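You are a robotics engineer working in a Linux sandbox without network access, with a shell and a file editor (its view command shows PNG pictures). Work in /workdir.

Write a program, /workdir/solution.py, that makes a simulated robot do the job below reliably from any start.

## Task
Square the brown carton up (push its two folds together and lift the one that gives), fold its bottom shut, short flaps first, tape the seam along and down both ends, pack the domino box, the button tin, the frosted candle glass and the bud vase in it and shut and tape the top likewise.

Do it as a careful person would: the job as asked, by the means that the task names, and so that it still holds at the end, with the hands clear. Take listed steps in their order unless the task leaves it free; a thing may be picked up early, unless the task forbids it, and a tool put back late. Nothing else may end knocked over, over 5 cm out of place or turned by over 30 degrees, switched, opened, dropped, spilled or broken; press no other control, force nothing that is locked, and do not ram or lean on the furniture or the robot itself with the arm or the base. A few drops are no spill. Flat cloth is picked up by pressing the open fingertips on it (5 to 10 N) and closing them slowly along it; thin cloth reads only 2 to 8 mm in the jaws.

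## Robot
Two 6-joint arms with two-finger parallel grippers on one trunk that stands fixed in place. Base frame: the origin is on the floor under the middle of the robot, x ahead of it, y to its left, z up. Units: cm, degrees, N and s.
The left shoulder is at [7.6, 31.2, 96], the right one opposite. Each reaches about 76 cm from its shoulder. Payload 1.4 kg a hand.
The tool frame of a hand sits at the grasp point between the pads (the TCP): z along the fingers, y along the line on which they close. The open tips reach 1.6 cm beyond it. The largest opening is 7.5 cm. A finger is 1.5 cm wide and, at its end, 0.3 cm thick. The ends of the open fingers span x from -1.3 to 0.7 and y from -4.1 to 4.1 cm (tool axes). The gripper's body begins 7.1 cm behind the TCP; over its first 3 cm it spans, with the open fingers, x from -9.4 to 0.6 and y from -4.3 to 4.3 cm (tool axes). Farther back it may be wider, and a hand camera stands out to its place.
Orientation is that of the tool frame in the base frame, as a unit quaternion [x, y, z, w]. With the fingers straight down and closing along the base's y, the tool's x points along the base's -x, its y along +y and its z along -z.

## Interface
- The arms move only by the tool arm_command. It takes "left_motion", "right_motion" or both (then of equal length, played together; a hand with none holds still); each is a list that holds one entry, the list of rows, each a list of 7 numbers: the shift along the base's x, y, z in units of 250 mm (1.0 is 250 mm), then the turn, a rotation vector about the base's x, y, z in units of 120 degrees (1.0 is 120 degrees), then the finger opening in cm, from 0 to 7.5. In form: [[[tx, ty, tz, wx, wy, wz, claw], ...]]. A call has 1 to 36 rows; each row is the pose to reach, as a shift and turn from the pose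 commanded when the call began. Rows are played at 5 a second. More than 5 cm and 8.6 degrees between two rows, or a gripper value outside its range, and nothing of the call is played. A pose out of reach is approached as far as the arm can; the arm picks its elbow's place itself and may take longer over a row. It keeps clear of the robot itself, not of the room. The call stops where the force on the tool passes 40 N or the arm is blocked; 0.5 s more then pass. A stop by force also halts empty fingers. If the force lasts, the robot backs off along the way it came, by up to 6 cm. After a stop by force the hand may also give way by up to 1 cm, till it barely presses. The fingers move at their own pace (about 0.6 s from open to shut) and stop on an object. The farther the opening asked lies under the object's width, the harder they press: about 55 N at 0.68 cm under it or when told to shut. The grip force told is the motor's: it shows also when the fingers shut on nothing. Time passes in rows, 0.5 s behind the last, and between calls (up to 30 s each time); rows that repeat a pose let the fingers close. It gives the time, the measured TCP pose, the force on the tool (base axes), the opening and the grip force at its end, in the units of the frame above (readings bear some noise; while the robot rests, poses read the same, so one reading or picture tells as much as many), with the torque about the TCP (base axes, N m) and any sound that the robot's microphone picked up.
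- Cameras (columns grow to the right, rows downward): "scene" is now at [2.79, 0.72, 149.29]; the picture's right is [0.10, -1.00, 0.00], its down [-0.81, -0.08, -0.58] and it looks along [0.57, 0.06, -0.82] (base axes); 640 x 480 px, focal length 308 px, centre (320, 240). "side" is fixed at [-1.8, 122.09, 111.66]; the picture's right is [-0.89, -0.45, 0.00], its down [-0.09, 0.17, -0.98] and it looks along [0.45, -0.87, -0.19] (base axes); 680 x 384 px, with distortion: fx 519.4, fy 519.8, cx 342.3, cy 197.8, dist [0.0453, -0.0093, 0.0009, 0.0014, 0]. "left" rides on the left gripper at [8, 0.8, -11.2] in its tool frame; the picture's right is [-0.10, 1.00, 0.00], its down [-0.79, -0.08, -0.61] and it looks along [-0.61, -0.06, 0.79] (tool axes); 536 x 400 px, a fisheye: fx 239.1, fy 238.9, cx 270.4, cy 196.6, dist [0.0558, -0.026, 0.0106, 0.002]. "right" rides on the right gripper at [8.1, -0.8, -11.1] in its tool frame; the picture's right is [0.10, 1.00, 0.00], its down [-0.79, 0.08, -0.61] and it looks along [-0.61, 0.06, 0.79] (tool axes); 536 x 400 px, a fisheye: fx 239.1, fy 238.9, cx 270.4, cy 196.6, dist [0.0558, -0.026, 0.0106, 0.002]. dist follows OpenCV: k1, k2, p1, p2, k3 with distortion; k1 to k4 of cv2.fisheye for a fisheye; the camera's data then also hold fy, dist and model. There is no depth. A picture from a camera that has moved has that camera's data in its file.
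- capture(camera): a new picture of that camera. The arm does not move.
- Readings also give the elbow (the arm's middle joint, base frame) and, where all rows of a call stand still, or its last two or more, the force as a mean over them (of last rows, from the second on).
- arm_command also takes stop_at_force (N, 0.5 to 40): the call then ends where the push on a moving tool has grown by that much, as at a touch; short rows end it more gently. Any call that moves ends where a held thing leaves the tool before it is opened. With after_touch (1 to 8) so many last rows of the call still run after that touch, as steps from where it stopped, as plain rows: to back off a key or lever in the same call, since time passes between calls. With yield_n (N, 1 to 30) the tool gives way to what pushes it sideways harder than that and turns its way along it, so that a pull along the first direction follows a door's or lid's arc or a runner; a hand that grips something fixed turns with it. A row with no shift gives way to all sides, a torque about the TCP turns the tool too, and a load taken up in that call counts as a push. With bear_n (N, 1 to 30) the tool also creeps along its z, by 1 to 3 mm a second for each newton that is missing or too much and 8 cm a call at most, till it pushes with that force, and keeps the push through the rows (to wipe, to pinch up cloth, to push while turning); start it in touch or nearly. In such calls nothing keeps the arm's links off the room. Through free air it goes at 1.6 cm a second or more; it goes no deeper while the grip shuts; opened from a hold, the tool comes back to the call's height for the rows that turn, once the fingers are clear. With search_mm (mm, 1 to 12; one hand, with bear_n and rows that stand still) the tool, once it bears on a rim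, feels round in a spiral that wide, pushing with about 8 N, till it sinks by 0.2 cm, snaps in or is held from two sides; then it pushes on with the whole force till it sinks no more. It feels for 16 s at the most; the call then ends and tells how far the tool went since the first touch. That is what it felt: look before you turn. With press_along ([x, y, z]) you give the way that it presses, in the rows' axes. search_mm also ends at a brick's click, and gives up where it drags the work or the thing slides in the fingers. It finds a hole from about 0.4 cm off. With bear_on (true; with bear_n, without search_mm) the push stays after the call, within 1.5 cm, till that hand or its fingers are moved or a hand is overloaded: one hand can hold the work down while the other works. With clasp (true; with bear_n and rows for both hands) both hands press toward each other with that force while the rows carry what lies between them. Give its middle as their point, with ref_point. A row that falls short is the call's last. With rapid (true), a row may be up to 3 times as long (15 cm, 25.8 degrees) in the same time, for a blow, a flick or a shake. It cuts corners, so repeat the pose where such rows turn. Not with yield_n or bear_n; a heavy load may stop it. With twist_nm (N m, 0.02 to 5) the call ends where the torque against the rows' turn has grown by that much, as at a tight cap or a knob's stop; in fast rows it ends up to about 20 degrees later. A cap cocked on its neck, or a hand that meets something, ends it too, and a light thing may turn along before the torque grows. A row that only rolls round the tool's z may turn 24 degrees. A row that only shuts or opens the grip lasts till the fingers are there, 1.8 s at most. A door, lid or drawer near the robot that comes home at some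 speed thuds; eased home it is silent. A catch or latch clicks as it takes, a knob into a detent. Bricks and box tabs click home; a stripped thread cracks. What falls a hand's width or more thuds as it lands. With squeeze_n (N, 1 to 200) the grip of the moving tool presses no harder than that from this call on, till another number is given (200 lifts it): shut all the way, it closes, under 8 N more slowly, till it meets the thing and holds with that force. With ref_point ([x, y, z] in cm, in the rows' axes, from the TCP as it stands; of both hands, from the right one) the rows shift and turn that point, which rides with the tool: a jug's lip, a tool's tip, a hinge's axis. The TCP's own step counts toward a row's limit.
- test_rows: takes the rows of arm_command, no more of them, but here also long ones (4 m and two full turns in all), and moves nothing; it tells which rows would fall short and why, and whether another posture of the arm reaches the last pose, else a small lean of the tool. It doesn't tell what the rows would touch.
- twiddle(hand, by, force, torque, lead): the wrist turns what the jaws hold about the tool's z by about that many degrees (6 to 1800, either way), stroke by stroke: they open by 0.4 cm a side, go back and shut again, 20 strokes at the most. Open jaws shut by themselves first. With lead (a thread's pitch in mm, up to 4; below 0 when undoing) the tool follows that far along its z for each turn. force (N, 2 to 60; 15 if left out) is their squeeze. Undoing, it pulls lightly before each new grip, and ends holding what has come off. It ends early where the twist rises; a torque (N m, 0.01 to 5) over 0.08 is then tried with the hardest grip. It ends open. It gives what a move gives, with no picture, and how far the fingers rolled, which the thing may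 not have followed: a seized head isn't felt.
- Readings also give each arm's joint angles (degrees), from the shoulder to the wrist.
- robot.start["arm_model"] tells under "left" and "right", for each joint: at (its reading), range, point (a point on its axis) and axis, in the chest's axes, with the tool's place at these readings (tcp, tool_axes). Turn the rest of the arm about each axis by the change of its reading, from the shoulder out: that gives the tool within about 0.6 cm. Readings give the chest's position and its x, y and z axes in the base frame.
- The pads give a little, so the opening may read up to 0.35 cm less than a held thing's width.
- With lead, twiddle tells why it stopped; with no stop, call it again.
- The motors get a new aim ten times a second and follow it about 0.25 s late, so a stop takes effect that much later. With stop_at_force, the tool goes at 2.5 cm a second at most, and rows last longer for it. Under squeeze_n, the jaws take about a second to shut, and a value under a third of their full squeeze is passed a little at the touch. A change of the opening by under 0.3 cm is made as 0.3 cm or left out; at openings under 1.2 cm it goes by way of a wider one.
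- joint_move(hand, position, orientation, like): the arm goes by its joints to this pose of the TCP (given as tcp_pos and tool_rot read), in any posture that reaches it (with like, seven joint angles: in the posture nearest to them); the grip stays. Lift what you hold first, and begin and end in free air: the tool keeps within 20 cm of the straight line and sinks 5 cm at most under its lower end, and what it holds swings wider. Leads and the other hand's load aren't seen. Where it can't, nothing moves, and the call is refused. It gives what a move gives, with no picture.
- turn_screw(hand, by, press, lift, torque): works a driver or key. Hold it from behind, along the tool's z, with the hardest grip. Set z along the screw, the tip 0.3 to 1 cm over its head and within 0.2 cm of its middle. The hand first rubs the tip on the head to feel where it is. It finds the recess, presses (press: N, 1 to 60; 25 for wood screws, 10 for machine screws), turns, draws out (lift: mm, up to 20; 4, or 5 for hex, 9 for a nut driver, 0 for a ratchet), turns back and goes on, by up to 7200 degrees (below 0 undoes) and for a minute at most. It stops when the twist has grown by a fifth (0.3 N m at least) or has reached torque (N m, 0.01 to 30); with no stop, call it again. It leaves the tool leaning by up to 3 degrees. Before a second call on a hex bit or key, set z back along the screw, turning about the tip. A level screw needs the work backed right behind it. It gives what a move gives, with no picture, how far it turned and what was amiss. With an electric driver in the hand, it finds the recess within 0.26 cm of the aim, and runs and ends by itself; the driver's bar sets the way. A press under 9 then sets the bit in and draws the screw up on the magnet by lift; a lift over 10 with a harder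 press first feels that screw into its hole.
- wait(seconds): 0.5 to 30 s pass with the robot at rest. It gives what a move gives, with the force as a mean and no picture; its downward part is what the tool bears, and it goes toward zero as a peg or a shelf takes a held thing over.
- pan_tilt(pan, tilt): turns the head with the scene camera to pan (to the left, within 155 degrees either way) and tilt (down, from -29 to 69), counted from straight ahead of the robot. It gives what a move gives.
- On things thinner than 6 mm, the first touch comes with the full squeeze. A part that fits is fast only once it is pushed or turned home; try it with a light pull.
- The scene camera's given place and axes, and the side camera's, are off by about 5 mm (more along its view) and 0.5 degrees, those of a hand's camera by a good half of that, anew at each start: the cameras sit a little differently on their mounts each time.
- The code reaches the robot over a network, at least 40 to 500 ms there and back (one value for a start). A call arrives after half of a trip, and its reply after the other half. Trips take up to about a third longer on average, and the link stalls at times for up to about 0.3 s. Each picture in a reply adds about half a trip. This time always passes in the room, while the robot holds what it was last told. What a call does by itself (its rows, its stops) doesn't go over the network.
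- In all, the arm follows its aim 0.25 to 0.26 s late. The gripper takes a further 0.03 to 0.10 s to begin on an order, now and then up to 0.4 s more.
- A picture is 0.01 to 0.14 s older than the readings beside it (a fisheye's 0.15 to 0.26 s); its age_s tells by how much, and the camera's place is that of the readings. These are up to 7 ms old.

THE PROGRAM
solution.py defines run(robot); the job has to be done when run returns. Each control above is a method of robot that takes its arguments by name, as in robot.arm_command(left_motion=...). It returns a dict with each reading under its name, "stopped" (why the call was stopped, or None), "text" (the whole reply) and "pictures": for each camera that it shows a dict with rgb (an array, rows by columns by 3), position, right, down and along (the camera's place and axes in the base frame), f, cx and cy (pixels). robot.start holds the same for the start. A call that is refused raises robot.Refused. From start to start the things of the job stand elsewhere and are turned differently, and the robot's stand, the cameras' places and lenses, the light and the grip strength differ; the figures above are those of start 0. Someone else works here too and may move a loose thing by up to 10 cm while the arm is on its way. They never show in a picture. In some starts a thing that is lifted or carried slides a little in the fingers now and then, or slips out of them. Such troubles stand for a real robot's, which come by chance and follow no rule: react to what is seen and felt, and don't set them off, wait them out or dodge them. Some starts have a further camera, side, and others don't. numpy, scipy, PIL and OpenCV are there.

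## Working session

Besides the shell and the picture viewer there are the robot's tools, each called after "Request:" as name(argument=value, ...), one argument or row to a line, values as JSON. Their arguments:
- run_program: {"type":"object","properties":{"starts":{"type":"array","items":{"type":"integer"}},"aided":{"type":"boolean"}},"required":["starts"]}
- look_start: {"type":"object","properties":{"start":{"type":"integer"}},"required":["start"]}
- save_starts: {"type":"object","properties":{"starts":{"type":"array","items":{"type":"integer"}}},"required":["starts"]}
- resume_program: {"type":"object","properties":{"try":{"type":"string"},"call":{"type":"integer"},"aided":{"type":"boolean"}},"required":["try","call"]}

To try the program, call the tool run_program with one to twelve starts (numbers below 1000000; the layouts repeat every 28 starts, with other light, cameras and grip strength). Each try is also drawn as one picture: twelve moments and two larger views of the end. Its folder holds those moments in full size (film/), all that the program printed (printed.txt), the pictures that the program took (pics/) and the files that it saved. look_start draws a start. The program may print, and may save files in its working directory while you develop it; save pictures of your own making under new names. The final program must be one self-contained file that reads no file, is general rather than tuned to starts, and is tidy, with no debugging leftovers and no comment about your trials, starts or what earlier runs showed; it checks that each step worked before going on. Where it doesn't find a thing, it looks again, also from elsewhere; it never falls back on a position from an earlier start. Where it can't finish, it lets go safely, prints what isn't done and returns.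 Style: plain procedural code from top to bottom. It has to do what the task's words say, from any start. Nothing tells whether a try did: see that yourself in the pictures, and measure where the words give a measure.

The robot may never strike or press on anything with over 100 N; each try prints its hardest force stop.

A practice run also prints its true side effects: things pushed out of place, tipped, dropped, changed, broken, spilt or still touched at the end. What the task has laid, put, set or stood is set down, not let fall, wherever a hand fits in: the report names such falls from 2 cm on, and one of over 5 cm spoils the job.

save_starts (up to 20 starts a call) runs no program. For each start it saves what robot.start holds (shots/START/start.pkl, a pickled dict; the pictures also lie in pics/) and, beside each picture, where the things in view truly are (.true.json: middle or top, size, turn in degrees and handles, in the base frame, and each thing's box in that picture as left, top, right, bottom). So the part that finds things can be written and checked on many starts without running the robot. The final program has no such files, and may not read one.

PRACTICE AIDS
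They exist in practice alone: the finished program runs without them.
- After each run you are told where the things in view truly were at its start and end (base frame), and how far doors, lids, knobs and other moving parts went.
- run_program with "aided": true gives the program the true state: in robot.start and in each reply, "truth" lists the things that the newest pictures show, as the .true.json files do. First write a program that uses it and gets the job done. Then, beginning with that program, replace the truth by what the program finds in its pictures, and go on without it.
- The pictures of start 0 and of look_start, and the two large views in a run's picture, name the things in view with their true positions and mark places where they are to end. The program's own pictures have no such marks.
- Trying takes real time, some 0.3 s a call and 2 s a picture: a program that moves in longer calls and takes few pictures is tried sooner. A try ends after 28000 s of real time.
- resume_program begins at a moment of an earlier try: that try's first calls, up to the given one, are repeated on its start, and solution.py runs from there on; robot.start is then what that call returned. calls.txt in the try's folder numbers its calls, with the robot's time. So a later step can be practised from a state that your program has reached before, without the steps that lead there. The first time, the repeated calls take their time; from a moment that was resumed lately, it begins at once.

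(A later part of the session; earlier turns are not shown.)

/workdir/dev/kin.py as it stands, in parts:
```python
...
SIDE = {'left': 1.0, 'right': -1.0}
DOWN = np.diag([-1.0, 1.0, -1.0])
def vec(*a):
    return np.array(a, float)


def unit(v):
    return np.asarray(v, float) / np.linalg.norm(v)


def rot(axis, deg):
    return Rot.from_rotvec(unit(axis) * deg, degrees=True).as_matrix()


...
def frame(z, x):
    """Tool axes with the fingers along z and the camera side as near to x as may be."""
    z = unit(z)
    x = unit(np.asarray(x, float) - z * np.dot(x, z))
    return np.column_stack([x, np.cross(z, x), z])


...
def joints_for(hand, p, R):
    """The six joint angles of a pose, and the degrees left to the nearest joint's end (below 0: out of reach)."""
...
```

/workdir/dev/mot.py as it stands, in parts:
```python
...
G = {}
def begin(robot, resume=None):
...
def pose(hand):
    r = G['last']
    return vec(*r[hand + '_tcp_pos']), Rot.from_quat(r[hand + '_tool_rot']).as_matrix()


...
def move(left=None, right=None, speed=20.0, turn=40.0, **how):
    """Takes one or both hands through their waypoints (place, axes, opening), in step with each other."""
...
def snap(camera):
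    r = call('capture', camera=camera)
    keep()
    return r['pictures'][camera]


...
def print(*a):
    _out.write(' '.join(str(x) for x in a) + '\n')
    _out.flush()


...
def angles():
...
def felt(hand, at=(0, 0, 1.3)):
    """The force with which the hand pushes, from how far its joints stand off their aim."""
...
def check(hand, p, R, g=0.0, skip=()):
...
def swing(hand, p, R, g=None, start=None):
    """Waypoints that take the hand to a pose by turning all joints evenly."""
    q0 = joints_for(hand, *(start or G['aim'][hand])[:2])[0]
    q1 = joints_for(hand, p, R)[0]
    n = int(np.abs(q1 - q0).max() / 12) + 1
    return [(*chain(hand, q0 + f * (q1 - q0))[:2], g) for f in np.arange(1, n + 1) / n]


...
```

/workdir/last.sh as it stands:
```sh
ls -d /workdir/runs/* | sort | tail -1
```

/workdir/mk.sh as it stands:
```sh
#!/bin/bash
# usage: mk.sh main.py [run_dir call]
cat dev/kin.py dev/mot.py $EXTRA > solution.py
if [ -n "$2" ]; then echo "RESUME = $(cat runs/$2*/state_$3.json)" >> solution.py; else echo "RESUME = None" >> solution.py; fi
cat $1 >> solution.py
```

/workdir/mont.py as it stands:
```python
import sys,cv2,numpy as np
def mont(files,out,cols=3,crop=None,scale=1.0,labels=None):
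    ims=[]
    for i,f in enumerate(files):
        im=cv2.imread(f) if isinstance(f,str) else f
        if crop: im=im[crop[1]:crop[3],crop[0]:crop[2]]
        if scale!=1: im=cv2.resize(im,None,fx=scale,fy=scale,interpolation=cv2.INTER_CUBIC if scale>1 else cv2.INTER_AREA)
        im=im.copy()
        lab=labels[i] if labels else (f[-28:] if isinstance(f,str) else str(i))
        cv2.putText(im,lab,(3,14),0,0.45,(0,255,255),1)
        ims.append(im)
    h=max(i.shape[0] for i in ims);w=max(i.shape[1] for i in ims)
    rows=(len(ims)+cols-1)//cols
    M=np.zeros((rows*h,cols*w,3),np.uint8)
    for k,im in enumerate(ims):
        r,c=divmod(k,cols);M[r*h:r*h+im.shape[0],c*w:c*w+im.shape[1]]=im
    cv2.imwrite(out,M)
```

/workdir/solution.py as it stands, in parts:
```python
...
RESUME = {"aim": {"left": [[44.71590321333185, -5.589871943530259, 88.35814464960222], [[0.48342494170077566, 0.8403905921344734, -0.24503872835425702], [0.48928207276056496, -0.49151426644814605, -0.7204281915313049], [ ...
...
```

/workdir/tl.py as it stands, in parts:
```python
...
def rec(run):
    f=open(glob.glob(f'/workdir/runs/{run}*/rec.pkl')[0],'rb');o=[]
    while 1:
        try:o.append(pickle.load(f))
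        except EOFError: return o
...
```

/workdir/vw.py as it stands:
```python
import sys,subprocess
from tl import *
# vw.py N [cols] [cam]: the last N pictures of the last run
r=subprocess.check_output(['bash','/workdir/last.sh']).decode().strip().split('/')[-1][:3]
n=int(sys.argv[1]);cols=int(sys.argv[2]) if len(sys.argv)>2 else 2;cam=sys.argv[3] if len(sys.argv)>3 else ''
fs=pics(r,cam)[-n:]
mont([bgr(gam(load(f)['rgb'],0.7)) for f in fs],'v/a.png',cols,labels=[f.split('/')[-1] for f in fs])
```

Request:
resume_program(
  try="020_start3",
  call=48,
  aided=true,
)

```text
start 3: the program crashed; ended at 98 s after 13 calls; force stops 0; side effects: tape gun is still touched; picture: runs/021_start3/film.png
truly, at the start (base frame, cm): brown carton middle [34.5, 5.5, 74.2], turned -90.0 degrees; domino box middle [55.8, 20.7, 75.7], turned -171.0 degrees; brown carton inside top [30.0, 5.5, 81.8], turned -90.0 degrees; button tin middle [54.7, 30.5, 75.7], turned 125.0 degrees; frosted candle glass middle [54.8, -4.5, 77.2], turned -79.0 degrees; bud vase middle [51.6, -26.7, 77.6], turned -38.0 degrees; tall shaker middle [31.5, 26.0, 78.7], turned -81.0 degrees; red tape gun middle [39.9, -40.8, 76.9], turned 6.0 degrees; brown carton left wall middle [34.5, 9.0, 74.8], turned to 2.0 degrees (shut 90.0, open 0.0); short shaker middle [27.5, 40.0, 76.7], turned -101.0 degrees; brown carton left bottom flap middle [26.0, 9.0, 74.8], turned to 0.0 degrees (shut 90.0, open 0.0); brown carton left top flap middle [43.0, 9.0, 74.8], turned to 0.0 degrees (shut 90.0, open 0.0); brown carton front bottom flap middle [25.6, 5.5, 74.2], turned to 0.0 degrees (shut 90.0, open 0.0); brown carton front top flap middle [43.4, 5.5, 74.2], turned to 0.0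 degrees (shut 90.0, open 0.0); brown carton right bottom flap middle [26.0, -13.0, 74.4], turned to -0.0 degrees (shut 90.0, open 0.0); brown carton right wall middle [34.5, -13.0, 74.4], turned to 2.0 degrees (shut 90.0, open 0.0)
truly, at the end (base frame, cm): brown carton middle [34.5, 5.5, 74.2], turned -90.0 degrees; domino box middle [55.8, 20.7, 75.7], turned -171.0 degrees; brown carton inside top [30.0, 5.5, 81.8], turned -90.0 degrees; button tin middle [54.7, 30.5, 75.7], turned 125.0 degrees; frosted candle glass middle [54.8, -4.5, 77.2], turned -79.0 degrees; bud vase middle [51.6, -26.7, 77.6], turned -38.0 degrees; red tape gun middle [38.9, -6.6, 97.1], turned -101.0 degrees; short shaker middle [27.5, 40.0, 76.7], turned -101.0 degrees; tall shaker middle [31.5, 26.0, 78.7], turned -81.0 degrees; brown carton back wall middle [34.5, -9.5, 75.1], turned to 178.0 degrees (shut 90.0, open 0.0); brown carton back top flap middle [43.4, -9.5, 75.1], turned to 0.3 degrees (shut 90.0, open 0.0); brown carton front top flap middle [43.4, 5.5, 74.2], turned to 0.0 degrees (shut 90.0, open 0.0); brown carton back bottom flap middle [25.6, -9.5, 75.1], turned to 0.0 degrees (shut 90.0, open 0.0); brown carton left wall middle [34.5, 9.0, 74.8], turned to 2.0 degrees (shut 90.0, open 0.0); brown carton left top flap middle [43.0, 9.0, 74.8], turned to 0.0 degrees (shut 90.0, open 0.0); brown carton front bottom flap middle [25.6, 5.5, 74.2], turned to 0.0 degrees (shut 90.0, open 0.0)
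truly, parts that move: brown carton left wall turns from 90 (shut) to 0 (open) degrees: 2 at the start, 2 to 2 on the way, 2 at the end; brown carton left bottom flap turns from 90 (shut) to 0 (open) degrees: 0 at the start, 0 to 0.2 on the way, 0.2 at the end; brown carton left top flap turns from 90 (shut) to 0 (open) degrees: 0 at the start, 0 to 0 on the way, 0 at the end; brown carton front bottom flap turns from 90 (shut) to 0 (open) degrees: 0 at the start, 0 to 0 on the way, 0 at the end; brown carton front top flap turns from 90 (shut) to 0 (open) degrees: 0 at the start, 0 to 0 on the way, 0 at the end; brown carton right bottom flap turns from 90 (shut) to 0 (open) degrees: -0 at the start, -0 to -0 on the way, -0 at the end; brown carton right wall turns from 90 (shut) to 0 (open) degrees: 2 at the start, 2 to 2 on the way, 2 at the end; brown carton back top flap turns from 90 (shut) to 0 (open) degrees: 0.4 at the start, 0.3 to 0.4 on the way, 0.3 at the end
Traceback (most recent call last):
  File "solution.py", line 378, in run
    go(s + 8 * Z, 90); go(s + 6 * Z, 140); go(s + 6 * Z, 140)
                       ~~^^^^^^^^^^^^^^^^
  File "solution.py", line 365, in go
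    move(right=gun_aim(roller, a, th, push), **k)
    ~~~~^^^^^^^^^^^^^^^^^^^^^^^^^^^^^^^^^^^^^^^^^
  File "solution.py", line 191, in move
    r = call('arm_command', **rows, **how)
  File "solution.py", line 136, in call
    r = getattr(G['robot'], name)(**kw)
Refused: row 5 steps farther than a row can; nothing moved
```

```bash
cd /workdir && grep -v '^#' $(bash last.sh)/log.txt | cut -c1-160; python3 vw.py 4 2
```

```text
   roller [37.7  9.1 83.8] [0.7 0.1 1.4] [ 2.4  5.7 -1.4]
   roller [37.2  9.  83.4] [ 0.2 -0.   0.9] [ 2.2  4.9 -0.6]
   roller [37.2  9.1 77.4] [0.2 0.1 0.9] [ 2.5  5.8 -1.1]
   roller [36.6  8.8 76.5] [-0.4 -0.2  0.1] [ 1.7  3.6 -8.9]
   roller [34.9  9.1 76.5] [0.9 0.1 0.1] [-1.8 -4.  -1.7]
   roller [30.1  9.1 76.6] [1.1 0.1 0.2] [-2.3 -4.6 -1. ]
   roller [29.1  8.8 81.7] [ 0.1 -0.2 -0.8] [-1.9 -5.   9.4]
   roller [35.7 -2.1 83.6] [-0.3 -0.1 -0.9] [-5.1 -5.1 10.8]
OUT OF REACH right -1 [ 11.  15. 157. -89.  71.  44.]
```

View /workdir/v/a.png

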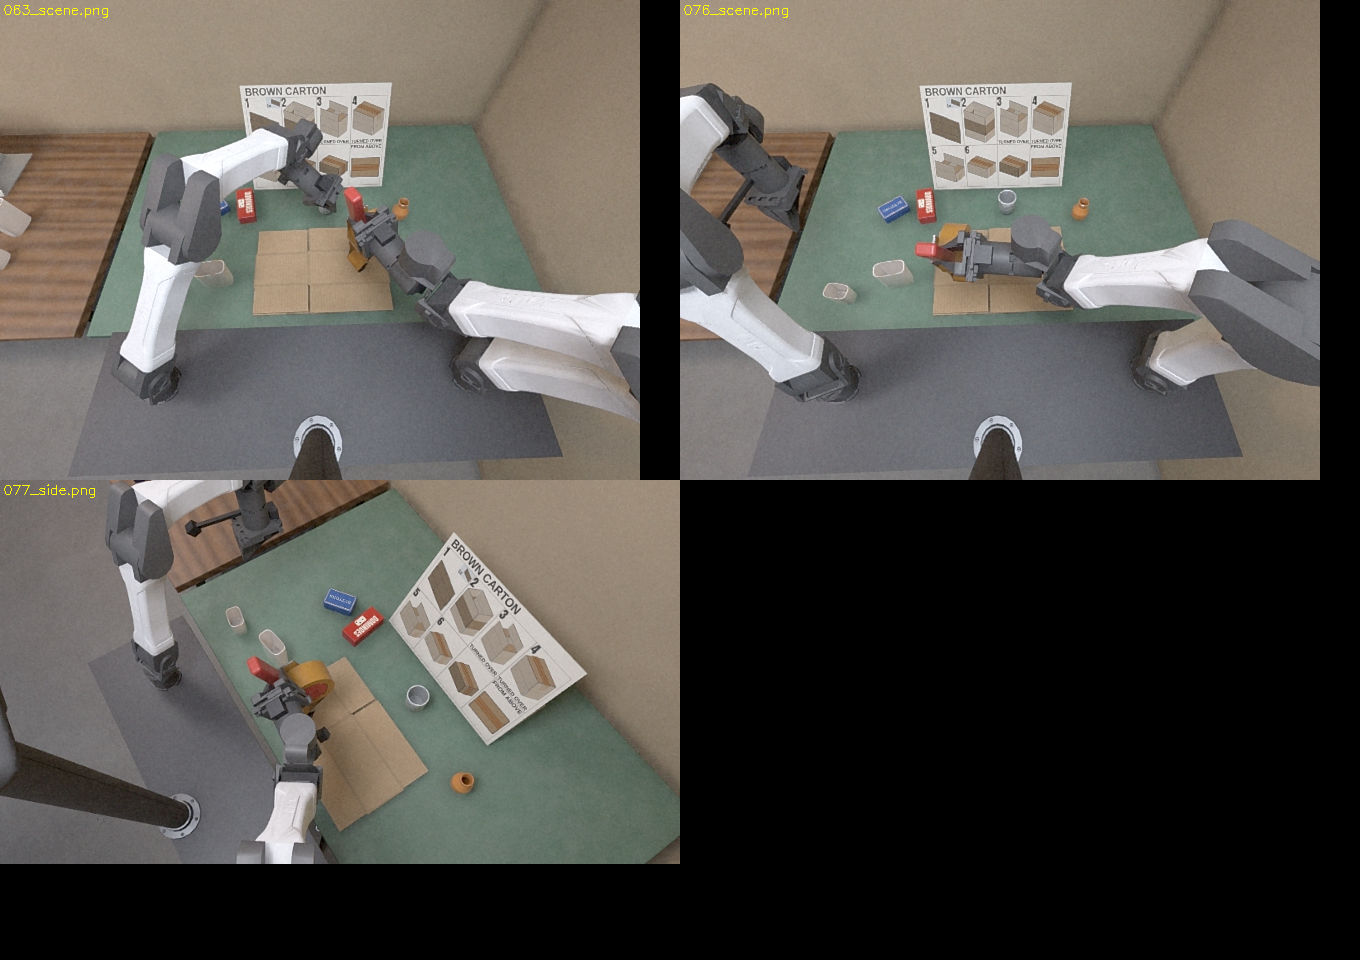

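```bash
cd /workdir && python3 -c "
import cv2
im=cv2.imread('runs/021_start3/film.png');print(im.shape)
cv2.imwrite('v/a.png',cv2.resize(im[600:,:640],None,fx=1.6,fy=1.6))"
```

```text
(1000, 1280, 3)
```

View /workdir/v/a.png

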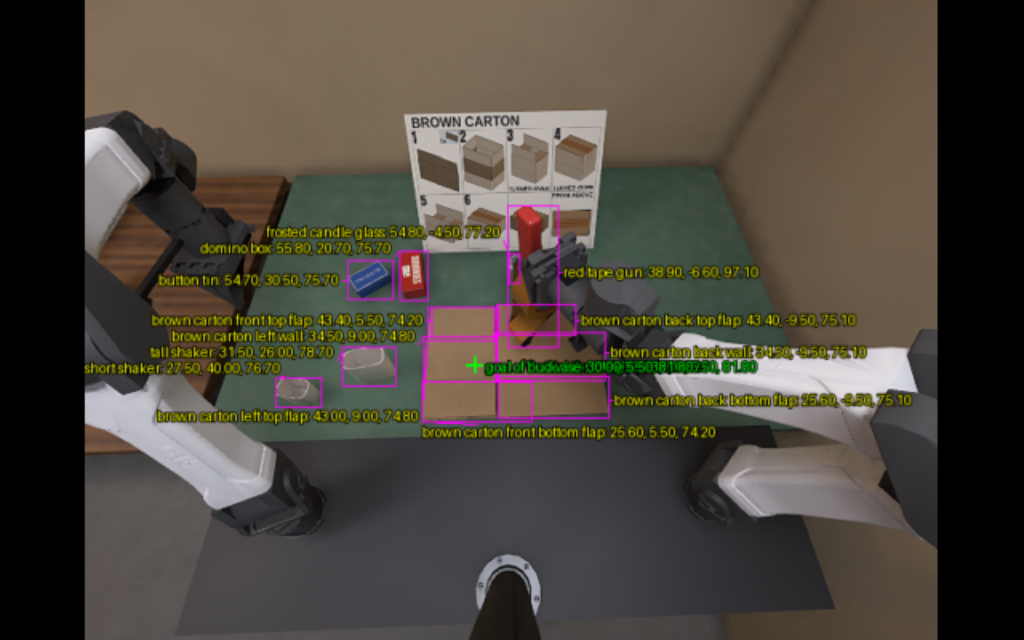

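```bash
cd /workdir
cat >> dev/mot.py <<'EOF'


def either(hand, p, z, x):
    """Of the two rolls that close the fingers along the same line, the one with more room in the joints."""
    return max((frame(z, x), frame(z, -np.asarray(x, float))), key=lambda R: joints_for(hand, p, R)[1])


def parts(*names):
    T = {t['name']: t for t in G['last'].get('truth') or []}
    print('      ', *['%s %s' % (n.replace('brown carton', '').strip() or 'C', t['centre']) for n, t in T.items() if 'centre' in t and any(k in n for k in names)])
EOF
cat > dev/e7.py <<'EOF'
def run(robot):
    begin(robot, RESUME)
    z = vec(0.75, 0, -0.66)
    p = vec(24.0, 2, 89.5)
    R = either('left', p, z, Y)
    print(R, joints_for('left', p, R))
    move(left=swing('left', p - 7 * X + 8 * Z, R, 7.5))
    move(left=[(p - 6 * X + 1 * Z, R, 7.5), (p, R, 7.5)], speed=8); snap('scene'); angles()
    move(left=[(None, None, 0)] * 3); angles()
    pr, RR = pose('right')
    move(left=(p + vec(3, -7, 2), R, 0), right=(pr + vec(0, -16, 3), RR, 0), speed=10); angles()
    move(right=swing('right', vec(33, -40, 98), DOWN)); snap('scene'); snap('side')
    R2 = rot(Y, 38) @ R
    move(left=(vec(36, -8, 100), R2, 0), speed=8); angles(); snap('scene'); snap('side')
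    move(left=(vec(38, -8, 96), R2, 0), speed=4); angles(); snap('scene'); snap('side')
    move(left=[(None, None, 4)] * 2); angles()
    move(left=(vec(34, -8, 104), rot(Y, 20) @ R, 4), speed=6); angles()
    move(left=swing('left', vec(30, 30, 100), DOWN)); snap('scene'); snap('side'); angles(); parts('wall')
EOF
./mk.sh dev/e7.py 014 43
```

```text
(no output)
```

Request:
resume_program(
  try="014_start3",
  call=43,
  aided=true,
)

```text
start 3: the program ran to its end; ended at 160 s after 19 calls; force stops 0; side effects: none; picture: runs/022_start3/film.png
truly, at the start (base frame, cm): brown carton middle [34.5, 5.5, 74.2], turned -90.0 degrees; domino box middle [55.8, 20.7, 75.7], turned -171.0 degrees; brown carton inside top [30.0, 5.5, 81.8], turned -90.0 degrees; button tin middle [54.7, 30.5, 75.7], turned 125.0 degrees; frosted candle glass middle [54.8, -4.5, 77.2], turned -79.0 degrees; bud vase middle [51.6, -26.7, 77.6], turned -38.0 degrees; tall shaker middle [31.5, 26.0, 78.7], turned -81.0 degrees; red tape gun middle [39.9, -40.8, 76.9], turned 6.0 degrees; brown carton left wall middle [34.5, 9.0, 74.8], turned to 2.0 degrees (shut 90.0, open 0.0); short shaker middle [27.5, 40.0, 76.7], turned -101.0 degrees; brown carton left bottom flap middle [26.0, 9.0, 74.8], turned to 0.0 degrees (shut 90.0, open 0.0); brown carton left top flap middle [43.0, 9.0, 74.8], turned to 0.0 degrees (shut 90.0, open 0.0); brown carton front bottom flap middle [25.6, 5.5, 74.2], turned to 0.0 degrees (shut 90.0, open 0.0); brown carton front top flap middle [43.4, 5.5, 74.2], turned to 0.0 degrees (shut 90.0, open 0.0); brown carton right bottom flap middle [26.0, -13.0, 74.4], turned to -0.0 degrees (shut 90.0, open 0.0); brown carton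 right wall middle [34.5, -13.0, 74.4], turned to 2.0 degrees (shut 90.0, open 0.0)
truly, at the end (base frame, cm): domino box middle [55.8, 20.7, 75.7], turned -171.0 degrees; brown carton inside top [36.4, 3.1, 81.8], turned -84.0 degrees; button tin middle [54.7, 30.5, 75.7], turned 125.0 degrees; frosted candle glass middle [58.5, -4.6, 77.2], turned -70.0 degrees; bud vase middle [51.6, -26.7, 77.6], turned -38.0 degrees; tall shaker middle [31.6, 28.4, 78.7], turned -83.0 degrees; red tape gun middle [39.9, -40.8, 76.9], turned 6.0 degrees; short shaker middle [27.5, 40.0, 76.7], turned -101.0 degrees; brown carton right bottom flap middle [34.4, -15.6, 75.5], turned to 0.9 degrees (shut 90.0, open 0.0); brown carton back bottom flap middle [33.8, -12.0, 78.0], turned to -15.8 degrees (shut 90.0, open 0.0); brown carton left bottom flap middle [32.0, 6.3, 75.8], turned to -0.9 degrees (shut 90.0, open 0.0); brown carton right wall middle [42.8, -14.7, 75.4], turned to 9.4 degrees (shut 90.0, open 0.0); brown carton left wall middle [40.4, 7.2, 75.8], turned to 9.4 degrees (shut 90.0, open 0.0); brown carton back wall middle [42.4, -11.1, 77.0], turned to 170.6 degrees (shut 90.0, open 0.0); brown carton left top flap middle [48.9, 8.2, 75.8], turned to -1.0 degrees (shut 90.0, open 0.0); brown carton front bottom flap middle [32.0, 2.6, 74.3], turned to 1.1 degrees (shut 90.0, open 0.0)
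truly, parts that move: brown carton left wall turns from 90 (shut) to 0 (open) degrees: 2 at the start, 2 to 86.1 on the way, 9.4 at the end; brown carton left bottom flap turns from 90 (shut) to 0 (open) degrees: 0 at the start, -0.9 to 0 on the way, -0.9 at the end; brown carton left top flap turns from 90 (shut) to 0 (open) degrees: 0 at the start, -1.1 to 0.9 on the way, -1 at the end; brown carton front bottom flap turns from 90 (shut) to 0 (open) degrees: 0 at the start, 0 to 1.1 on the way, 1.1 at the end; brown carton front top flap turns from 90 (shut) to 0 (open) degrees: 0 at the start, 0 to 3.5 on the way, 1 at the end; brown carton right bottom flap turns from 90 (shut) to 0 (open) degrees: -0 at the start, -0 to 0.9 on the way, 0.9 at the end; brown carton right wall turns from 90 (shut) to 0 (open) degrees: 2 at the start, 2 to 86.1 on the way, 9.4 at the end; brown carton back wall turns from 90 (shut) to 0 (open) degrees: 94 at the start, 94 to 178 on the way, 170.6 at the end
```

```bash
cd /workdir && cat $(bash last.sh)/log.txt | cut -c1-200; python3 vw.py 9 3
```

```text
[[ 0.          0.66062789  0.75071352]
 [ 1.         -0.          0.        ]
 [ 0.          0.75071352 -0.66062789]] (array([ 80.33883414,  17.85181547, 117.92689195,  33.42429118, 137.73707886, -14.45004555]), np.float64(40.26292113711048))
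#44  t=132.7 | L p[16.8  1.8 96.8] e[-0.1 -0.2 -0.7] r[ 1.  2. -0.] F[-1. -4. -0.] g7.45/0  
#45  t=135.1 | L p[23.9  2.1 89.8] e[-0.1  0.1  0.3] r[-0.  0.  1.] F[-0. -2.  1.] g7.45/0  
      wall 86.1 bot FBLR 0 0 0 -0 top - 0 1 0 C [33.5, 1.6, 74.2] -90.0 0 I
#47  t=141.3 | L p[24.4  1.8 90.3] e[ 0.4 -0.1  0.8] r[-1. -2.  0.] F[-0. -2.  1.] g0.29/23  
      wall 31.5 bot FBLR 0 -18 0 -0 top - 0 -1 1 C [32.2, 12.5, 77.9] -97.0 19 I [30.5, 12.7, 86.6] -97.0
#48  t=143.9 | L p[26.8 -4.7 92. ] e[-0.2  0.3  0.5] r[-1. -1.  0.] F[-1.  5. -0.] g0.29/23 | R p[ 33.8 -27.5  92.3] e[-0.1 -0.3 -0.3] r[-1.  1. -0.] F[-3.  0. -2.] g0.00/33  
      wall 29.6 bot FBLR 0 -12 0 -0 top - 0 - 1 C [33.3, 6.4, 79.6] -97.0 27 I [32.9, 6.4, 88.4] -97.0
#49  t=145.7 | R p[ 33.1 -39.5  96.9] e[ 0.1  0.5 -1.1] r[ 2.  1. -1.] F[ 1.  1. -1.] g0.00/33  
OUT OF REACH left -18 [ 60.  60.  14.  98. 103. -31.]
#52  t=148.9 | L p[36.9 -8.  94.4] e[ 0.9 -0.1  1. ] r[-1. -4.  1.] F[-5.  6. -2.] g0.26/50  
      wall 2.0 bot FBLR 0 -16 0 -0 top - 0 - 0 C [41.3, 5.4, 84.6] -93.0 58 I [45.4, 5.3, 92.5] -93.0
OUT OF REACH left -12 [ 57.  65.  14.  94.  99. -33.]
#55  t=150.9 | L p[37.7 -8.  90.6] e[ 0.6 -1.3  0.6] r[-2. -3.  0.] F[ 1. -5.  3.] g0.26/50  
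      wall 2.0 bot FBLR 0 -36 0 -0 top - -1 - 1 C [43.3, 5.5, 82.1] -93.0 40 I [44.8, 5.3, 90.8] -93.0
OUT OF REACH left 1 [ 56.  64.  26.  87.  99. -35.]
#58  t=152.4 | L p[37.3 -7.8 89.9] e[ 0.2 -1.1 -0.1] r[-2. -1.  0.] F[ 1. -3.  0.] g3.97/0  
      wall 15.9 bot FBLR 0 -18 0 -0 top - -0 - 1 C [42.4, 5.4, 80.1] -89.0 29 I [42.3, 5.4, 88.9] -89.0
OUT OF REACH left 1 [ 58.  58.  28.  87. 104. -33.]
#59  t=155.6 | L p[ 35.1 -10.2  97.4] e[ 0.5 -1.1 -1.4] r[-1.  1. -0.] F[ 3. -5.  1.] g3.97/0  
      wall 9.4 bot FBLR 1 -16 -1 1 top 1 -0 - 1 C [40.8, 3.6, 74.2] -84.0 0 I
#60  t=159.3 | L p[29.9 30.3 99.9] e[-0.1  0.3 -0.1] r[ 1.  1. -1.] F[ 3. -0.  2.] g3.97/0  
      wall 9.4 bot FBLR 1 -16 -1 1 top - - -1 - C [40.8, 3.6, 74.2] -84.0 0 I
       right wall [42.8, -14.7, 75.4] left wall [40.4, 7.2, 75.8] back wall [42.4, -11.1, 77.0]
```

View /workdir/v/a.png

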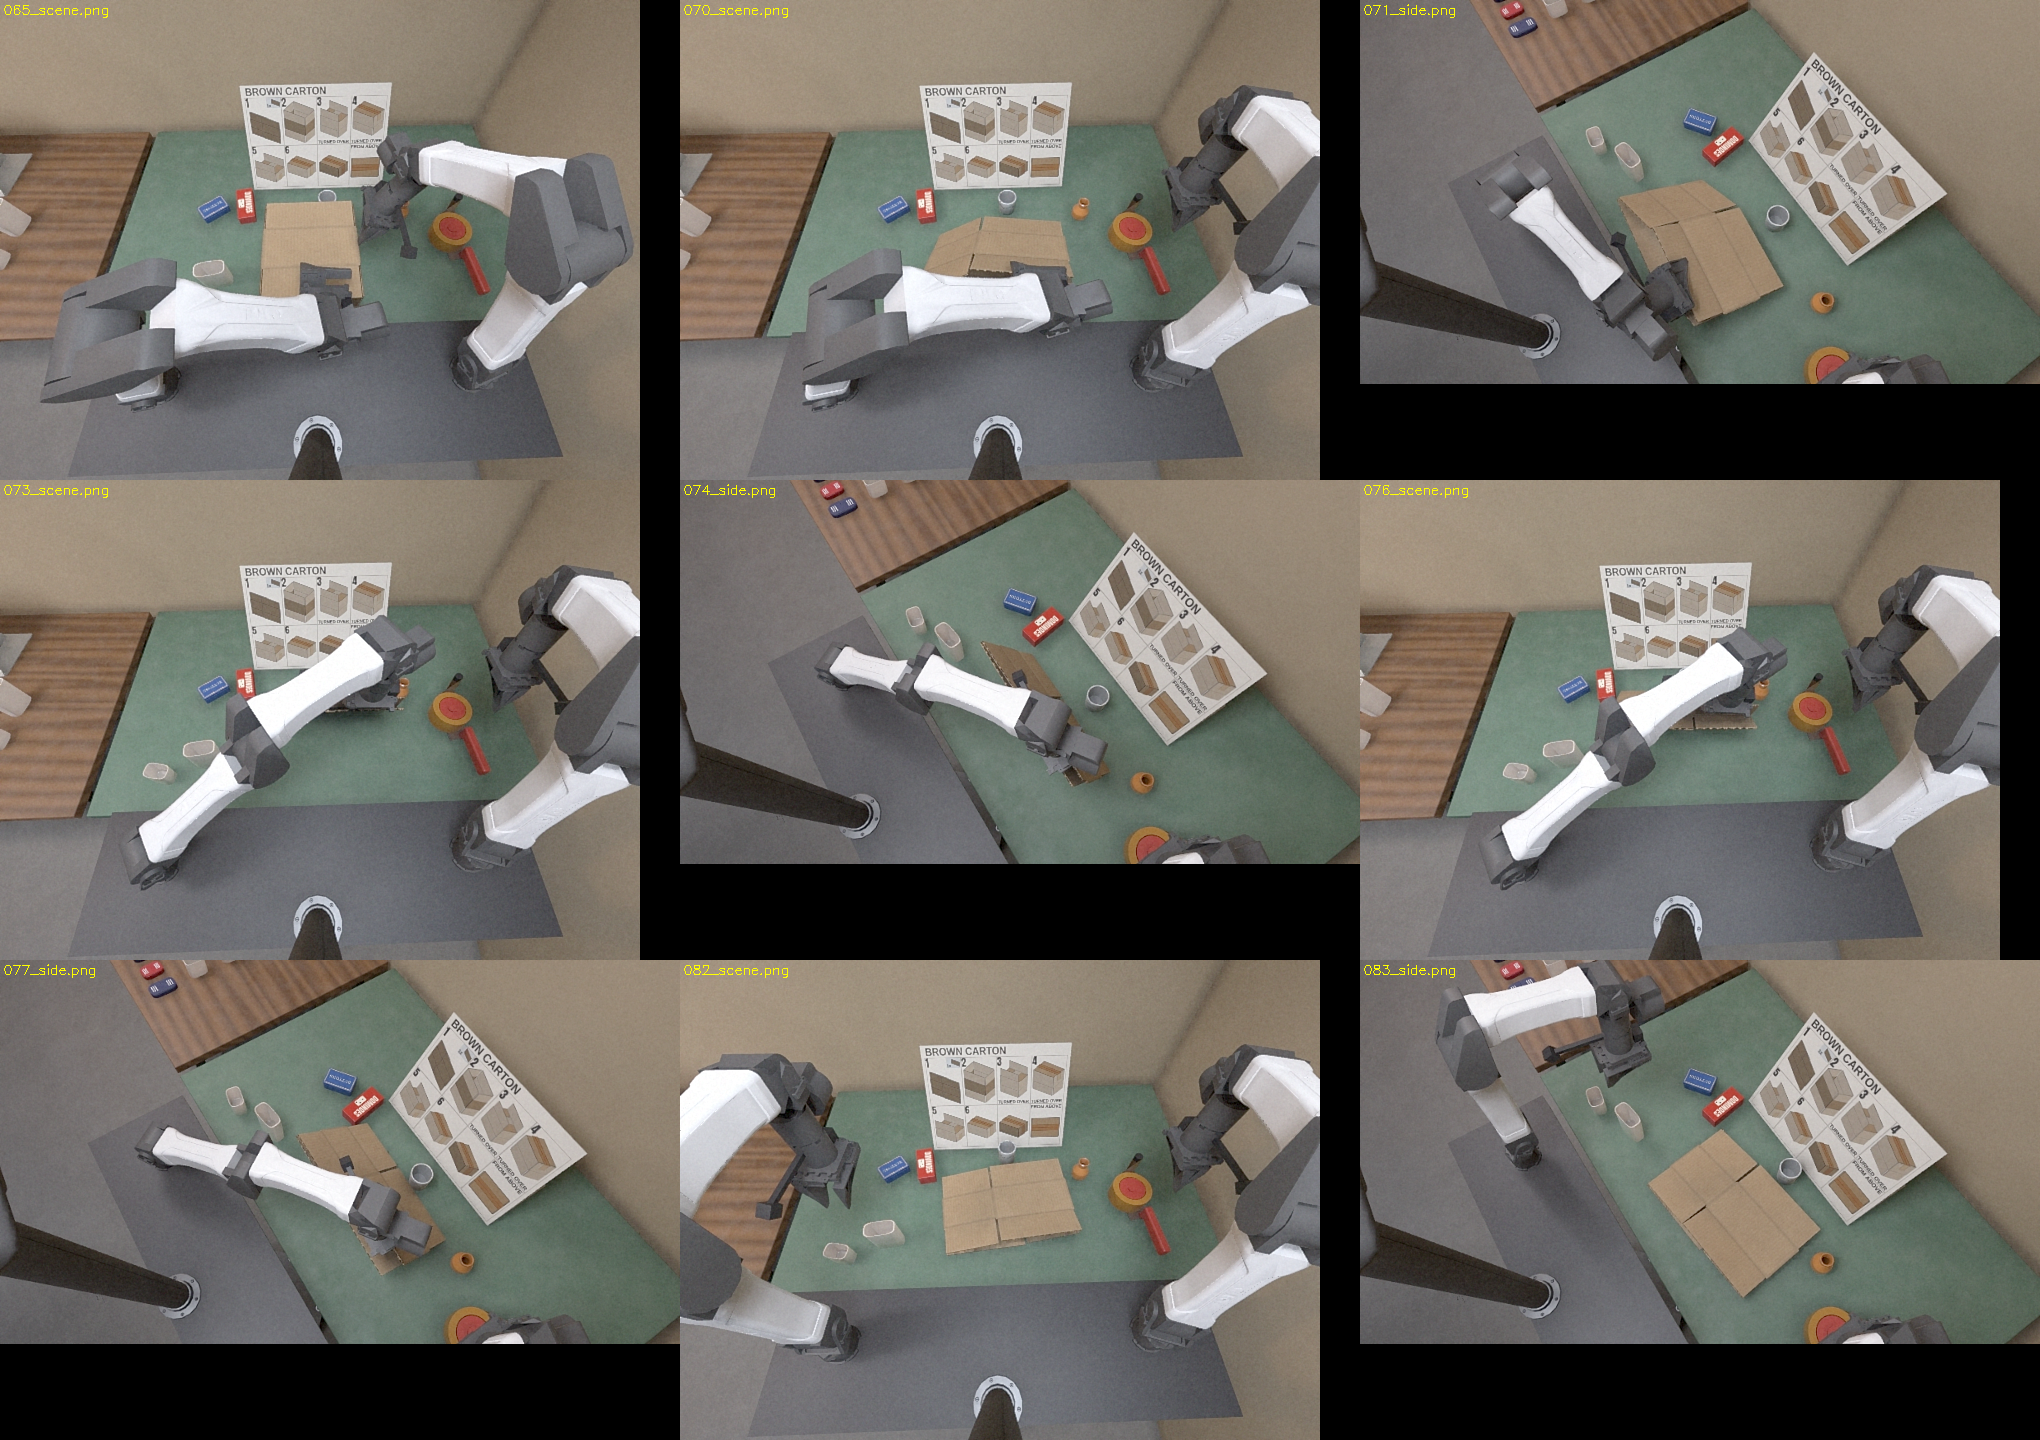

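```bash
cd /workdir
sed -n 1,14p runs/015_start3/log.txt | cut -c1-150
cat > dev/e8.py <<'EOF'
def run(robot):
    begin(robot, RESUME)
    c, A = vec(34.1, -8.3, 74), rot(Z, -2)
    W = lambda x, y, z: c + A @ vec(x, y, z)
    z = A @ unit(vec(0.4, -0.8, -0.45))
    R = either('left', W(-8, 8, 8), z, A @ vec(0.9, 0.4, 0))
    R = frame(z, Z) if joints_for('left', W(-8, 8, 8), frame(z, Z))[1] > 3 else R
    print(R.round(2))
    tip = lambda a, r=5.0: W(-4.7 - r * np.cos(np.radians(a)) - 0.5 * np.sin(np.radians(a)), 10.65 - r * np.sin(np.radians(a)) + 0.6 * np.cos(np.radians(a)), 7.5) - 1.5 * z
    check('left', tip(-20), R)
    move(left=swing('left', tip(-25) + 10 * Z, R, 0))
    move(left=(tip(-25), R, 0), speed=8); snap('scene'); snap('left'); angles()
    for top in (30, 60, 90, 115):
        move(left=[(tip(a), R, 0) for a in np.linspace(0, top, 6)], speed=5); angles(); print(felt('left').round(1))
        move(left=[(tip(a), R, 0) for a in np.linspace(top, -15, 6)], speed=5); angles()
    move(left=[(tip(a), R, 0) for a in np.linspace(0, 105, 6)], speed=5); angles(); snap('left')
    pr, RR = pose('right')
    move(right=(pr + vec(0, -3, 2), RR, 0), speed=3); angles()
    move(right=(pr + vec(0, -9, 4), RR, 0), speed=3); angles()
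    move(left=[(tip(a), R, 0) for a in np.linspace(105, 60, 4)], speed=3); angles()
    move(left=[(tip(a), R, 0) for a in np.linspace(60, 0, 4)], speed=3); angles(); snap('left'); snap('scene')
EOF
./mk.sh dev/e8.py 015 49
```

```text
#44  t=131.3 | L p[34.2 15.6 77.8] e[0.1 0.4 0.5] r[ 0.  0. -0.] F[1. 1. 1.] g0.00/37  
#45  t=132.5 | L p[34.2 13.8 76.8] e[0.1 0.6 0.5] r[ 0. -0. -0.] F[-1.  3.  3.] g0.00/38 | R p[ 33.9 -10.5  91. ] e[-0.1 -0.5  0.1] r[-1. -0. -1.] F[-
      wall 84.9 bot FBLR - 0 0 -0 top 0 0 1 - C [33.5, 2.2, 74.2] -90.0 0 I [29.0, 2.1, 81.8] -90.0
#46  t=136.5 | L p[34.6  3.2 77.5] e[-0.2  1.9 -0.5] r[4. 0. 1.] F[-3.  5.  1.] g0.00/38 | R p[ 34.2 -19.2  90.9] e[ 0.3 -0.2  0. ] r[-1. -0. -1.] F[ 
      wall 93.2 bot FBLR 0 0 0 -0 top 0 0 2 - C [34.1, -8.3, 74.2] -92.0 0 I [29.6, -8.1, 81.8] -92.0
#47  t=137.8 | R p[ 34.2 -20.1  90.7] e[0.2 0.8 1.3] r[ 3. -1. -1.] F[ 0. -1.  8.] g0.00/32  
      wall 90.4 bot FBLR 0 0 0 -0 top 0 0 2 - C [34.1, -8.3, 74.2] -92.0 0 I [29.6, -8.1, 81.8] -92.0
#48  t=139.4 | L p[33.9  5.1 77.7] e[-0.7 -0.  -0.9] r[-0.  2. -0.] F[ 1. -1. -2.] g0.00/37  
#49  t=142.8 | L p[34.8 31.1 99.5] e[ 0.2 -0.  -0. ] r[ 1. -1.  1.] F[-5. -2. -3.] g0.00/37  
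      wall 90.3 bot FBLR 0 0 - -0 top 0 0 - - C [34.1, -8.3, 74.2] -92.0 0 I [29.6, -8.1, 81.8] -92.0
#51  t=144.8 | R p[ 34.2 -15.9  90.4] e[0.1 0.3 1.3] r[ 2. -1.  0.] F[-1. -2.  5.] g0.00/33  
#52  t=148.4 | R p[ 34.1 -32.3  84. ] e[0.4 0.4 0.8] r[ 0. -0. -0.] F[0. 1. 2.] g0.00/32  
105 104.9 [ 0.   1.8 -6.4] -> 32.1 31.9
      wall 31.9 bot FBLR 0 0 - -0 top - 0 - 0 C [34.0, -7.6, 74.2] -91.0 0 I [29.6, -7.6, 81.8] -91.0
```

Request:
resume_program(
  try="015_start3",
  call=49,
  aided=true,
)

```text
start 3: the program ran to its end; ended at 182 s after 20 calls; force stops 0; side effects: none; picture: runs/023_start3/film.png
truly, at the start (base frame, cm): brown carton middle [34.5, 5.5, 74.2], turned -90.0 degrees; domino box middle [55.8, 20.7, 75.7], turned -171.0 degrees; brown carton inside top [30.0, 5.5, 81.8], turned -90.0 degrees; button tin middle [54.7, 30.5, 75.7], turned 125.0 degrees; frosted candle glass middle [54.8, -4.5, 77.2], turned -79.0 degrees; bud vase middle [51.6, -26.7, 77.6], turned -38.0 degrees; tall shaker middle [31.5, 26.0, 78.7], turned -81.0 degrees; red tape gun middle [39.9, -40.8, 76.9], turned 6.0 degrees; brown carton left wall middle [34.5, 9.0, 74.8], turned to 2.0 degrees (shut 90.0, open 0.0); short shaker middle [27.5, 40.0, 76.7], turned -101.0 degrees; brown carton left bottom flap middle [26.0, 9.0, 74.8], turned to 0.0 degrees (shut 90.0, open 0.0); brown carton left top flap middle [43.0, 9.0, 74.8], turned to 0.0 degrees (shut 90.0, open 0.0); brown carton front bottom flap middle [25.6, 5.5, 74.2], turned to 0.0 degrees (shut 90.0, open 0.0); brown carton front top flap middle [43.4, 5.5, 74.2], turned to 0.0 degrees (shut 90.0, open 0.0); brown carton right bottom flap middle [26.0, -13.0, 74.4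], turned to -0.0 degrees (shut 90.0, open 0.0); brown carton right wall middle [34.5, -13.0, 74.4], turned to 2.0 degrees (shut 90.0, open 0.0)
truly, at the end (base frame, cm): brown carton middle [40.6, -5.8, 74.4], turned -123.0 degrees; domino box middle [55.8, 20.7, 75.7], turned -171.0 degrees; button tin middle [54.7, 30.5, 75.7], turned 125.0 degrees; frosted candle glass middle [60.9, -9.0, 77.2], turned -69.0 degrees; bud vase middle [51.6, -26.7, 77.6], turned -38.0 degrees; brown carton back bottom flap middle [32.1, -3.6, 89.9], turned to -1.1 degrees (shut 90.0, open 0.0); brown carton front bottom flap middle [33.2, -0.9, 74.4], turned to -5.1 degrees (shut 90.0, open 0.0); brown carton right bottom flap middle [26.8, -11.8, 82.2], turned to -0.0 degrees (shut 90.0, open 0.0); brown carton left bottom flap middle [38.4, 4.7, 81.8], turned to 35.9 degrees (shut 90.0, open 0.0); brown carton right top flap middle [41.1, -21.1, 81.6], turned to 0.0 degrees (shut 90.0, open 0.0); brown carton back wall middle [39.5, -8.5, 89.5], turned to 101.0 degrees (shut 90.0, open 0.0); brown carton right wall middle [33.9, -16.5, 81.9], turned to 79.0 degrees (shut 90.0, open 0.0); brown carton back top flap middle [46.9, -13.3, 89.1], turned to 0.0 degrees (shut 90.0, open 0.0); red tape gun middle [39.9, -40.8, 76.9], turned 6.0 degrees; brown carton front top flap middle [48.0, -10.6, 74.2], turned to 1.9 degrees (shut 90.0, open 0.0); tall shaker middle [31.5, 26.0, 78.7], turned -81.0 degrees
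truly, parts that move: brown carton left wall turns from 90 (shut) to 0 (open) degrees: 2 at the start, 2 to 93.2 on the way, 79 at the end; brown carton left bottom flap turns from 90 (shut) to 0 (open) degrees: 0 at the start, 0 to 67.5 on the way, 35.9 at the end; brown carton left top flap turns from 90 (shut) to 0 (open) degrees: 0 at the start, 0 to 1.9 on the way, 0.7 at the end; brown carton front bottom flap turns from 90 (shut) to 0 (open) degrees: 0 at the start, -5.1 to 0 on the way, -5.1 at the end; brown carton front top flap turns from 90 (shut) to 0 (open) degrees: 0 at the start, 0 to 2 on the way, 1.9 at the end; brown carton right bottom flap turns from 90 (shut) to 0 (open) degrees: -0 at the start, -0 to -0 on the way, -0 at the end; brown carton right wall turns from 90 (shut) to 0 (open) degrees: 2 at the start, 2 to 93.2 on the way, 79 at the end; brown carton back wall turns from 90 (shut) to 0 (open) degrees: 94 at the start, 86.8 to 101 on the way, 101 at the end
```

```bash
cd /workdir && grep -v '^#' $(bash last.sh)/log.txt | cut -c1-200; python3 vw.py 3 3 left
```

```text
[[-0.91 -0.17  0.37]
 [-0.41  0.42 -0.81]
 [-0.02 -0.89 -0.45]]
      wall 90.2 bot FBLR 0 0 0 -0 top - 0 2 0 C [34.1, -8.3, 74.2] -92.0 0 I [29.6, -8.1, 81.8] -92.0
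      wall 90.2 bot FBLR 0 0 0 -0 top - 0 2 0 C [34.1, -8.3, 74.2] -92.0 0 I [29.6, -8.1, 81.8] -92.0
[ 20.  -82.5 -41.8]
      wall 90.1 bot FBLR 0 0 0 -0 top - 0 2 0 C [34.1, -8.3, 74.2] -92.0 0 I [29.6, -8.1, 81.8] -92.0
      wall 88.6 bot FBLR 0 0 24 -0 top - 0 1 0 C [34.1, -8.3, 74.2] -92.0 0 I [29.6, -8.1, 81.8] -92.0
[  8.4 -34.6 -18.6]
      wall 88.5 bot FBLR 0 0 24 -0 top - 0 1 0 C [34.1, -8.3, 74.2] -92.0 0 I [29.6, -8.1, 81.8] -92.0
      wall 87.2 bot FBLR -0 0 68 -0 top - 0 1 0 C [37.0, -9.7, 74.2] -101.0 0 I [32.6, -8.9, 81.8] -101.0
[-6.6 34.3 18.4]
      wall 90.3 bot FBLR 0 -1 33 -0 top - 0 1 0 C [37.3, -9.7, 74.2] -102.0 0 I [32.9, -8.7, 81.8] -102.0
      wall 85.1 bot FBLR -2 -2 46 -0 top - 0 1 0 C [41.2, -9.5, 74.6] -119.0 2 I
[-8.9 36.6 18.9]
      wall 82.9 bot FBLR -2 -1 36 -0 top - 0 - 0 C [41.6, -7.7, 75.0] -121.0 4 I
      wall 79.6 bot FBLR -5 -1 36 -0 top - 0 1 0 C [42.9, -7.9, 74.8] -127.0 3 I
      wall 79.1 bot FBLR -5 -1 36 -0 top 2 0 - 0 C [42.5, -8.1, 74.7] -126.0 3 I
      wall 79.1 bot FBLR -5 -1 36 -0 top 2 0 - 0 C [42.6, -8.1, 74.7] -126.0 3 I
      wall 79.0 bot FBLR -5 -1 36 -0 top 2 0 - 0 C [41.0, -6.4, 74.7] -123.0 3 I
      wall 79.0 bot FBLR -5 -1 36 -0 top 2 0 - 0 C [40.6, -5.8, 74.4] -123.0 2 I
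```

```bash
cd /workdir
grep '^#' runs/023_start3/log.txt | sed -n 1,9p | cut -c1-140; python3 -c "
from tl import *
for run in ('005','017','022','023','006'):
  try: E=rec(run)
  except Exception as e: print(run,e); continue
  print(run)
  prev=None
  for e in E:
    for h in SIDE:
        r=e['r']; q=joints_for(h,vec(*r[h+'_tcp_pos']),Rot.from_quat(r[h+'_tool_rot']).as_matrix())[0]
        a=joints_for(h,*e['aim'][h][:2])[0]
        if prev and np.abs(a-prev[h]).max()>8 and run!='005': print(h[0],'err',(a-q).round(1),'step',(a-prev[h]).round(0))
    prev={h:joints_for(h,*e['aim'][h][:2])[0] for h in SIDE}
" | head -42
```

```text
#50  t=145.4 | L p[24.7  6.9 90.9] e[-0.3  0.4 -1.3] r[ 3.  1. -0.] F[ 3. -0. -1.] g0.00/37  
#51  t=147.4 | L p[24.6  6.4 83.2] e[-0.3 -0.1  1. ] r[-0.  2. -1.] F[0. 0. 5.] g0.00/38  ["left hand out of reach, approached as far as the
#54  t=148.6 | L p[24.6  6.3 83.3] e[0.1 4.4 1.2] r[-1.  1. -1.] F[2. 3. 5.] g0.00/37  ["left hand out of reach, approached as far as the ar
#55  t=149.8 | L p[24.7  6.3 83.4] e[0.1 0.6 1.2] r[-1.  1. -1.] F[0. 1. 4.] g0.00/37  ["left hand out of reach, approached as far as the ar
#56  t=152.8 | L p[23.7  1.9 82.2] e[-2.4  2.1  0.1] r[ 1.  6. -2.] F[-6. 10.  8.] g0.00/38  
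#57  t=154.2 | L p[24.   2.1 82.6] e[-0.6 -3.7  0.4] r[ 0.  5. -2.] F[0. 3. 5.] g0.00/38  ["left hand out of reach, approached as far as the
#58  t=157.2 | L p[28.2 -4.4 82.9] e[-0.3 -3.1  0.7] r[-0.  3. -0.] F[-4.  8.  5.] g0.00/38  
#59  t=160.1 | L p[25.5  1.4 83.5] e[ 0.9 -4.4  1.3] r[-1.  2.  1.] F[ 1. -3. -1.] g0.00/38  
#60  t=163.9 | L p[30.9 -4.7 83.3] e[ 0.2 -3.6  1.2] r[-0.  1.  0.] F[-4.  4.  2.] g0.00/37  
005 list index out of range
017
r err [-0.1  0.7  0.1 -1.8 -0.5 -0.7] step [  4.  22.  18. -40.  -1.  -3.]
r err [-0.   0.4 -0.1 -0.4 -0.9 -0.4] step [ -8.   2.  -6.   4.   0. -50.]
r err [-0.2 -1.1 -0.8  2.6 -0.5 -0.3] step [  0. -14. -11.  24.   0.   0.]
r err [-0.1  0.1  1.2 -2.5 -0.2  0.8] step [ -9.  10.  12. -21.   0. 170.]
r err [-0.3 -1.6 -2.2  2.2 -2.   0. ] step [  0. -16. -13.  29.   0.   0.]
r err [  61.7  -28.6   63.  -125.6   -2.4 -137.9] step [  75.  -41.   48.  -96.   -0. -125.]
r err [  66.   -25.4   61.5 -127.5    6.1 -134.6] step [ 4.  3. -1. -2.  8.  4.]
r err [ 84.5  56.5 -76.1  29.6  20.4  60.9] step [  19.   82. -138.  157.   14.  196.]
r err [  90.5   69.6  -76.3  -69.9   -3.2 -170.4] step [   6.   13.    0.  -99.  -24. -230.]
l err [ 0.8  1.2 -0.9 -1.8 -1.1  1.2] step [  4.  40. -22. -41. -41.  15.]
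022
l err [-0.   0.4  0.5 -1.4  0.1 -1.2] step [-12.   4.  15. -33.  -1. -18.]
l err [-0.5  1.2 -1.1  0.1 -1.2 -1. ] step [ -3.  12. -22.   8.  -1.  -4.]
r err [ 0.1 -0.4 -0.1  0.1 -1.  -0.4] step [-28.  -2.  -6.  21.  -2. -30.]
r err [-0.1 -1.1 -1.2  1.1  1.4 -0.7] step [ -9.  -2. -13.  12.  26.  -9.]
l err [-0.   1.7 -1.4  2.3 -2.9 -0.1] step [-20.  30. -69.  46. -38. -15.]
l err [ 0.3 -3.   2.8  1.3  1.3  0.6] step [ 9. -9. -0.  0. 17.  6.]
l err [-0.1 -0.7  0.4 -0.6 -1.2  0.8] step [-65. -53.  71.  -7. -26.  28.]
023
l err [ 0.   5.6 -0.2 -6.3  1.1 -0.9] step [  0.  47.   5. -52.   0.   0.]
l err [11.7  6.6 -4.6 -5.7 11.3  6.1] step [12.  1. -4. -0. 10.  7.]
l err [ 2.5  6.1 -0.1 -7.1  3.4  0.7] step [-9. -1.  4. -1. -8. -5.]
l err [ 2.5  4.8 -4.1 -6.2  5.7 -0.2] step [ 11.   1. -10.   7.  10.   6.]
l err [ -8.2   3.9   5.3 -10.3  -4.3  -6.7] step [-11.  -1.  10.  -7. -10.  -6.]
l err [-4.8  1.5  4.9 -6.9 -3.1 -4.4] step [ 10.   1. -16.  12.   8.   6.]
l err [-8.8  3.7  6.1 -6.8 -7.6 -8.2] step [-10.  -1.  16. -12.  -8.  -6.]
l err [-5.2  1.4  5.5 -6.3 -4.2 -3.9] step [  6.   2. -20.  16.   6.   4.]
l err [-9.   3.5  6.1 -5.3 -8.  -8.2] step [ -6.  -2.  20. -16.  -6.  -4.]
l err [-5.7  1.6  5.5 -5.4 -5.6 -3.6] step [  8.   2. -19.  15.   7.   5.]
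r err [-0.5  1.2 -1.5  1.   0.2 -1. ] step [-10.   2.  -7.  11.   1. -12.]
l err [-4.5  1.6  8.2 -7.2 -5.  -4.9] step [ 3. -1.  8. -8.  3.  2.]
l err [-8.3  3.9  6.9 -7.8 -7.3 -7.7] step [-7. -0. 10. -8. -6. -4.]
006 list index out of range
```

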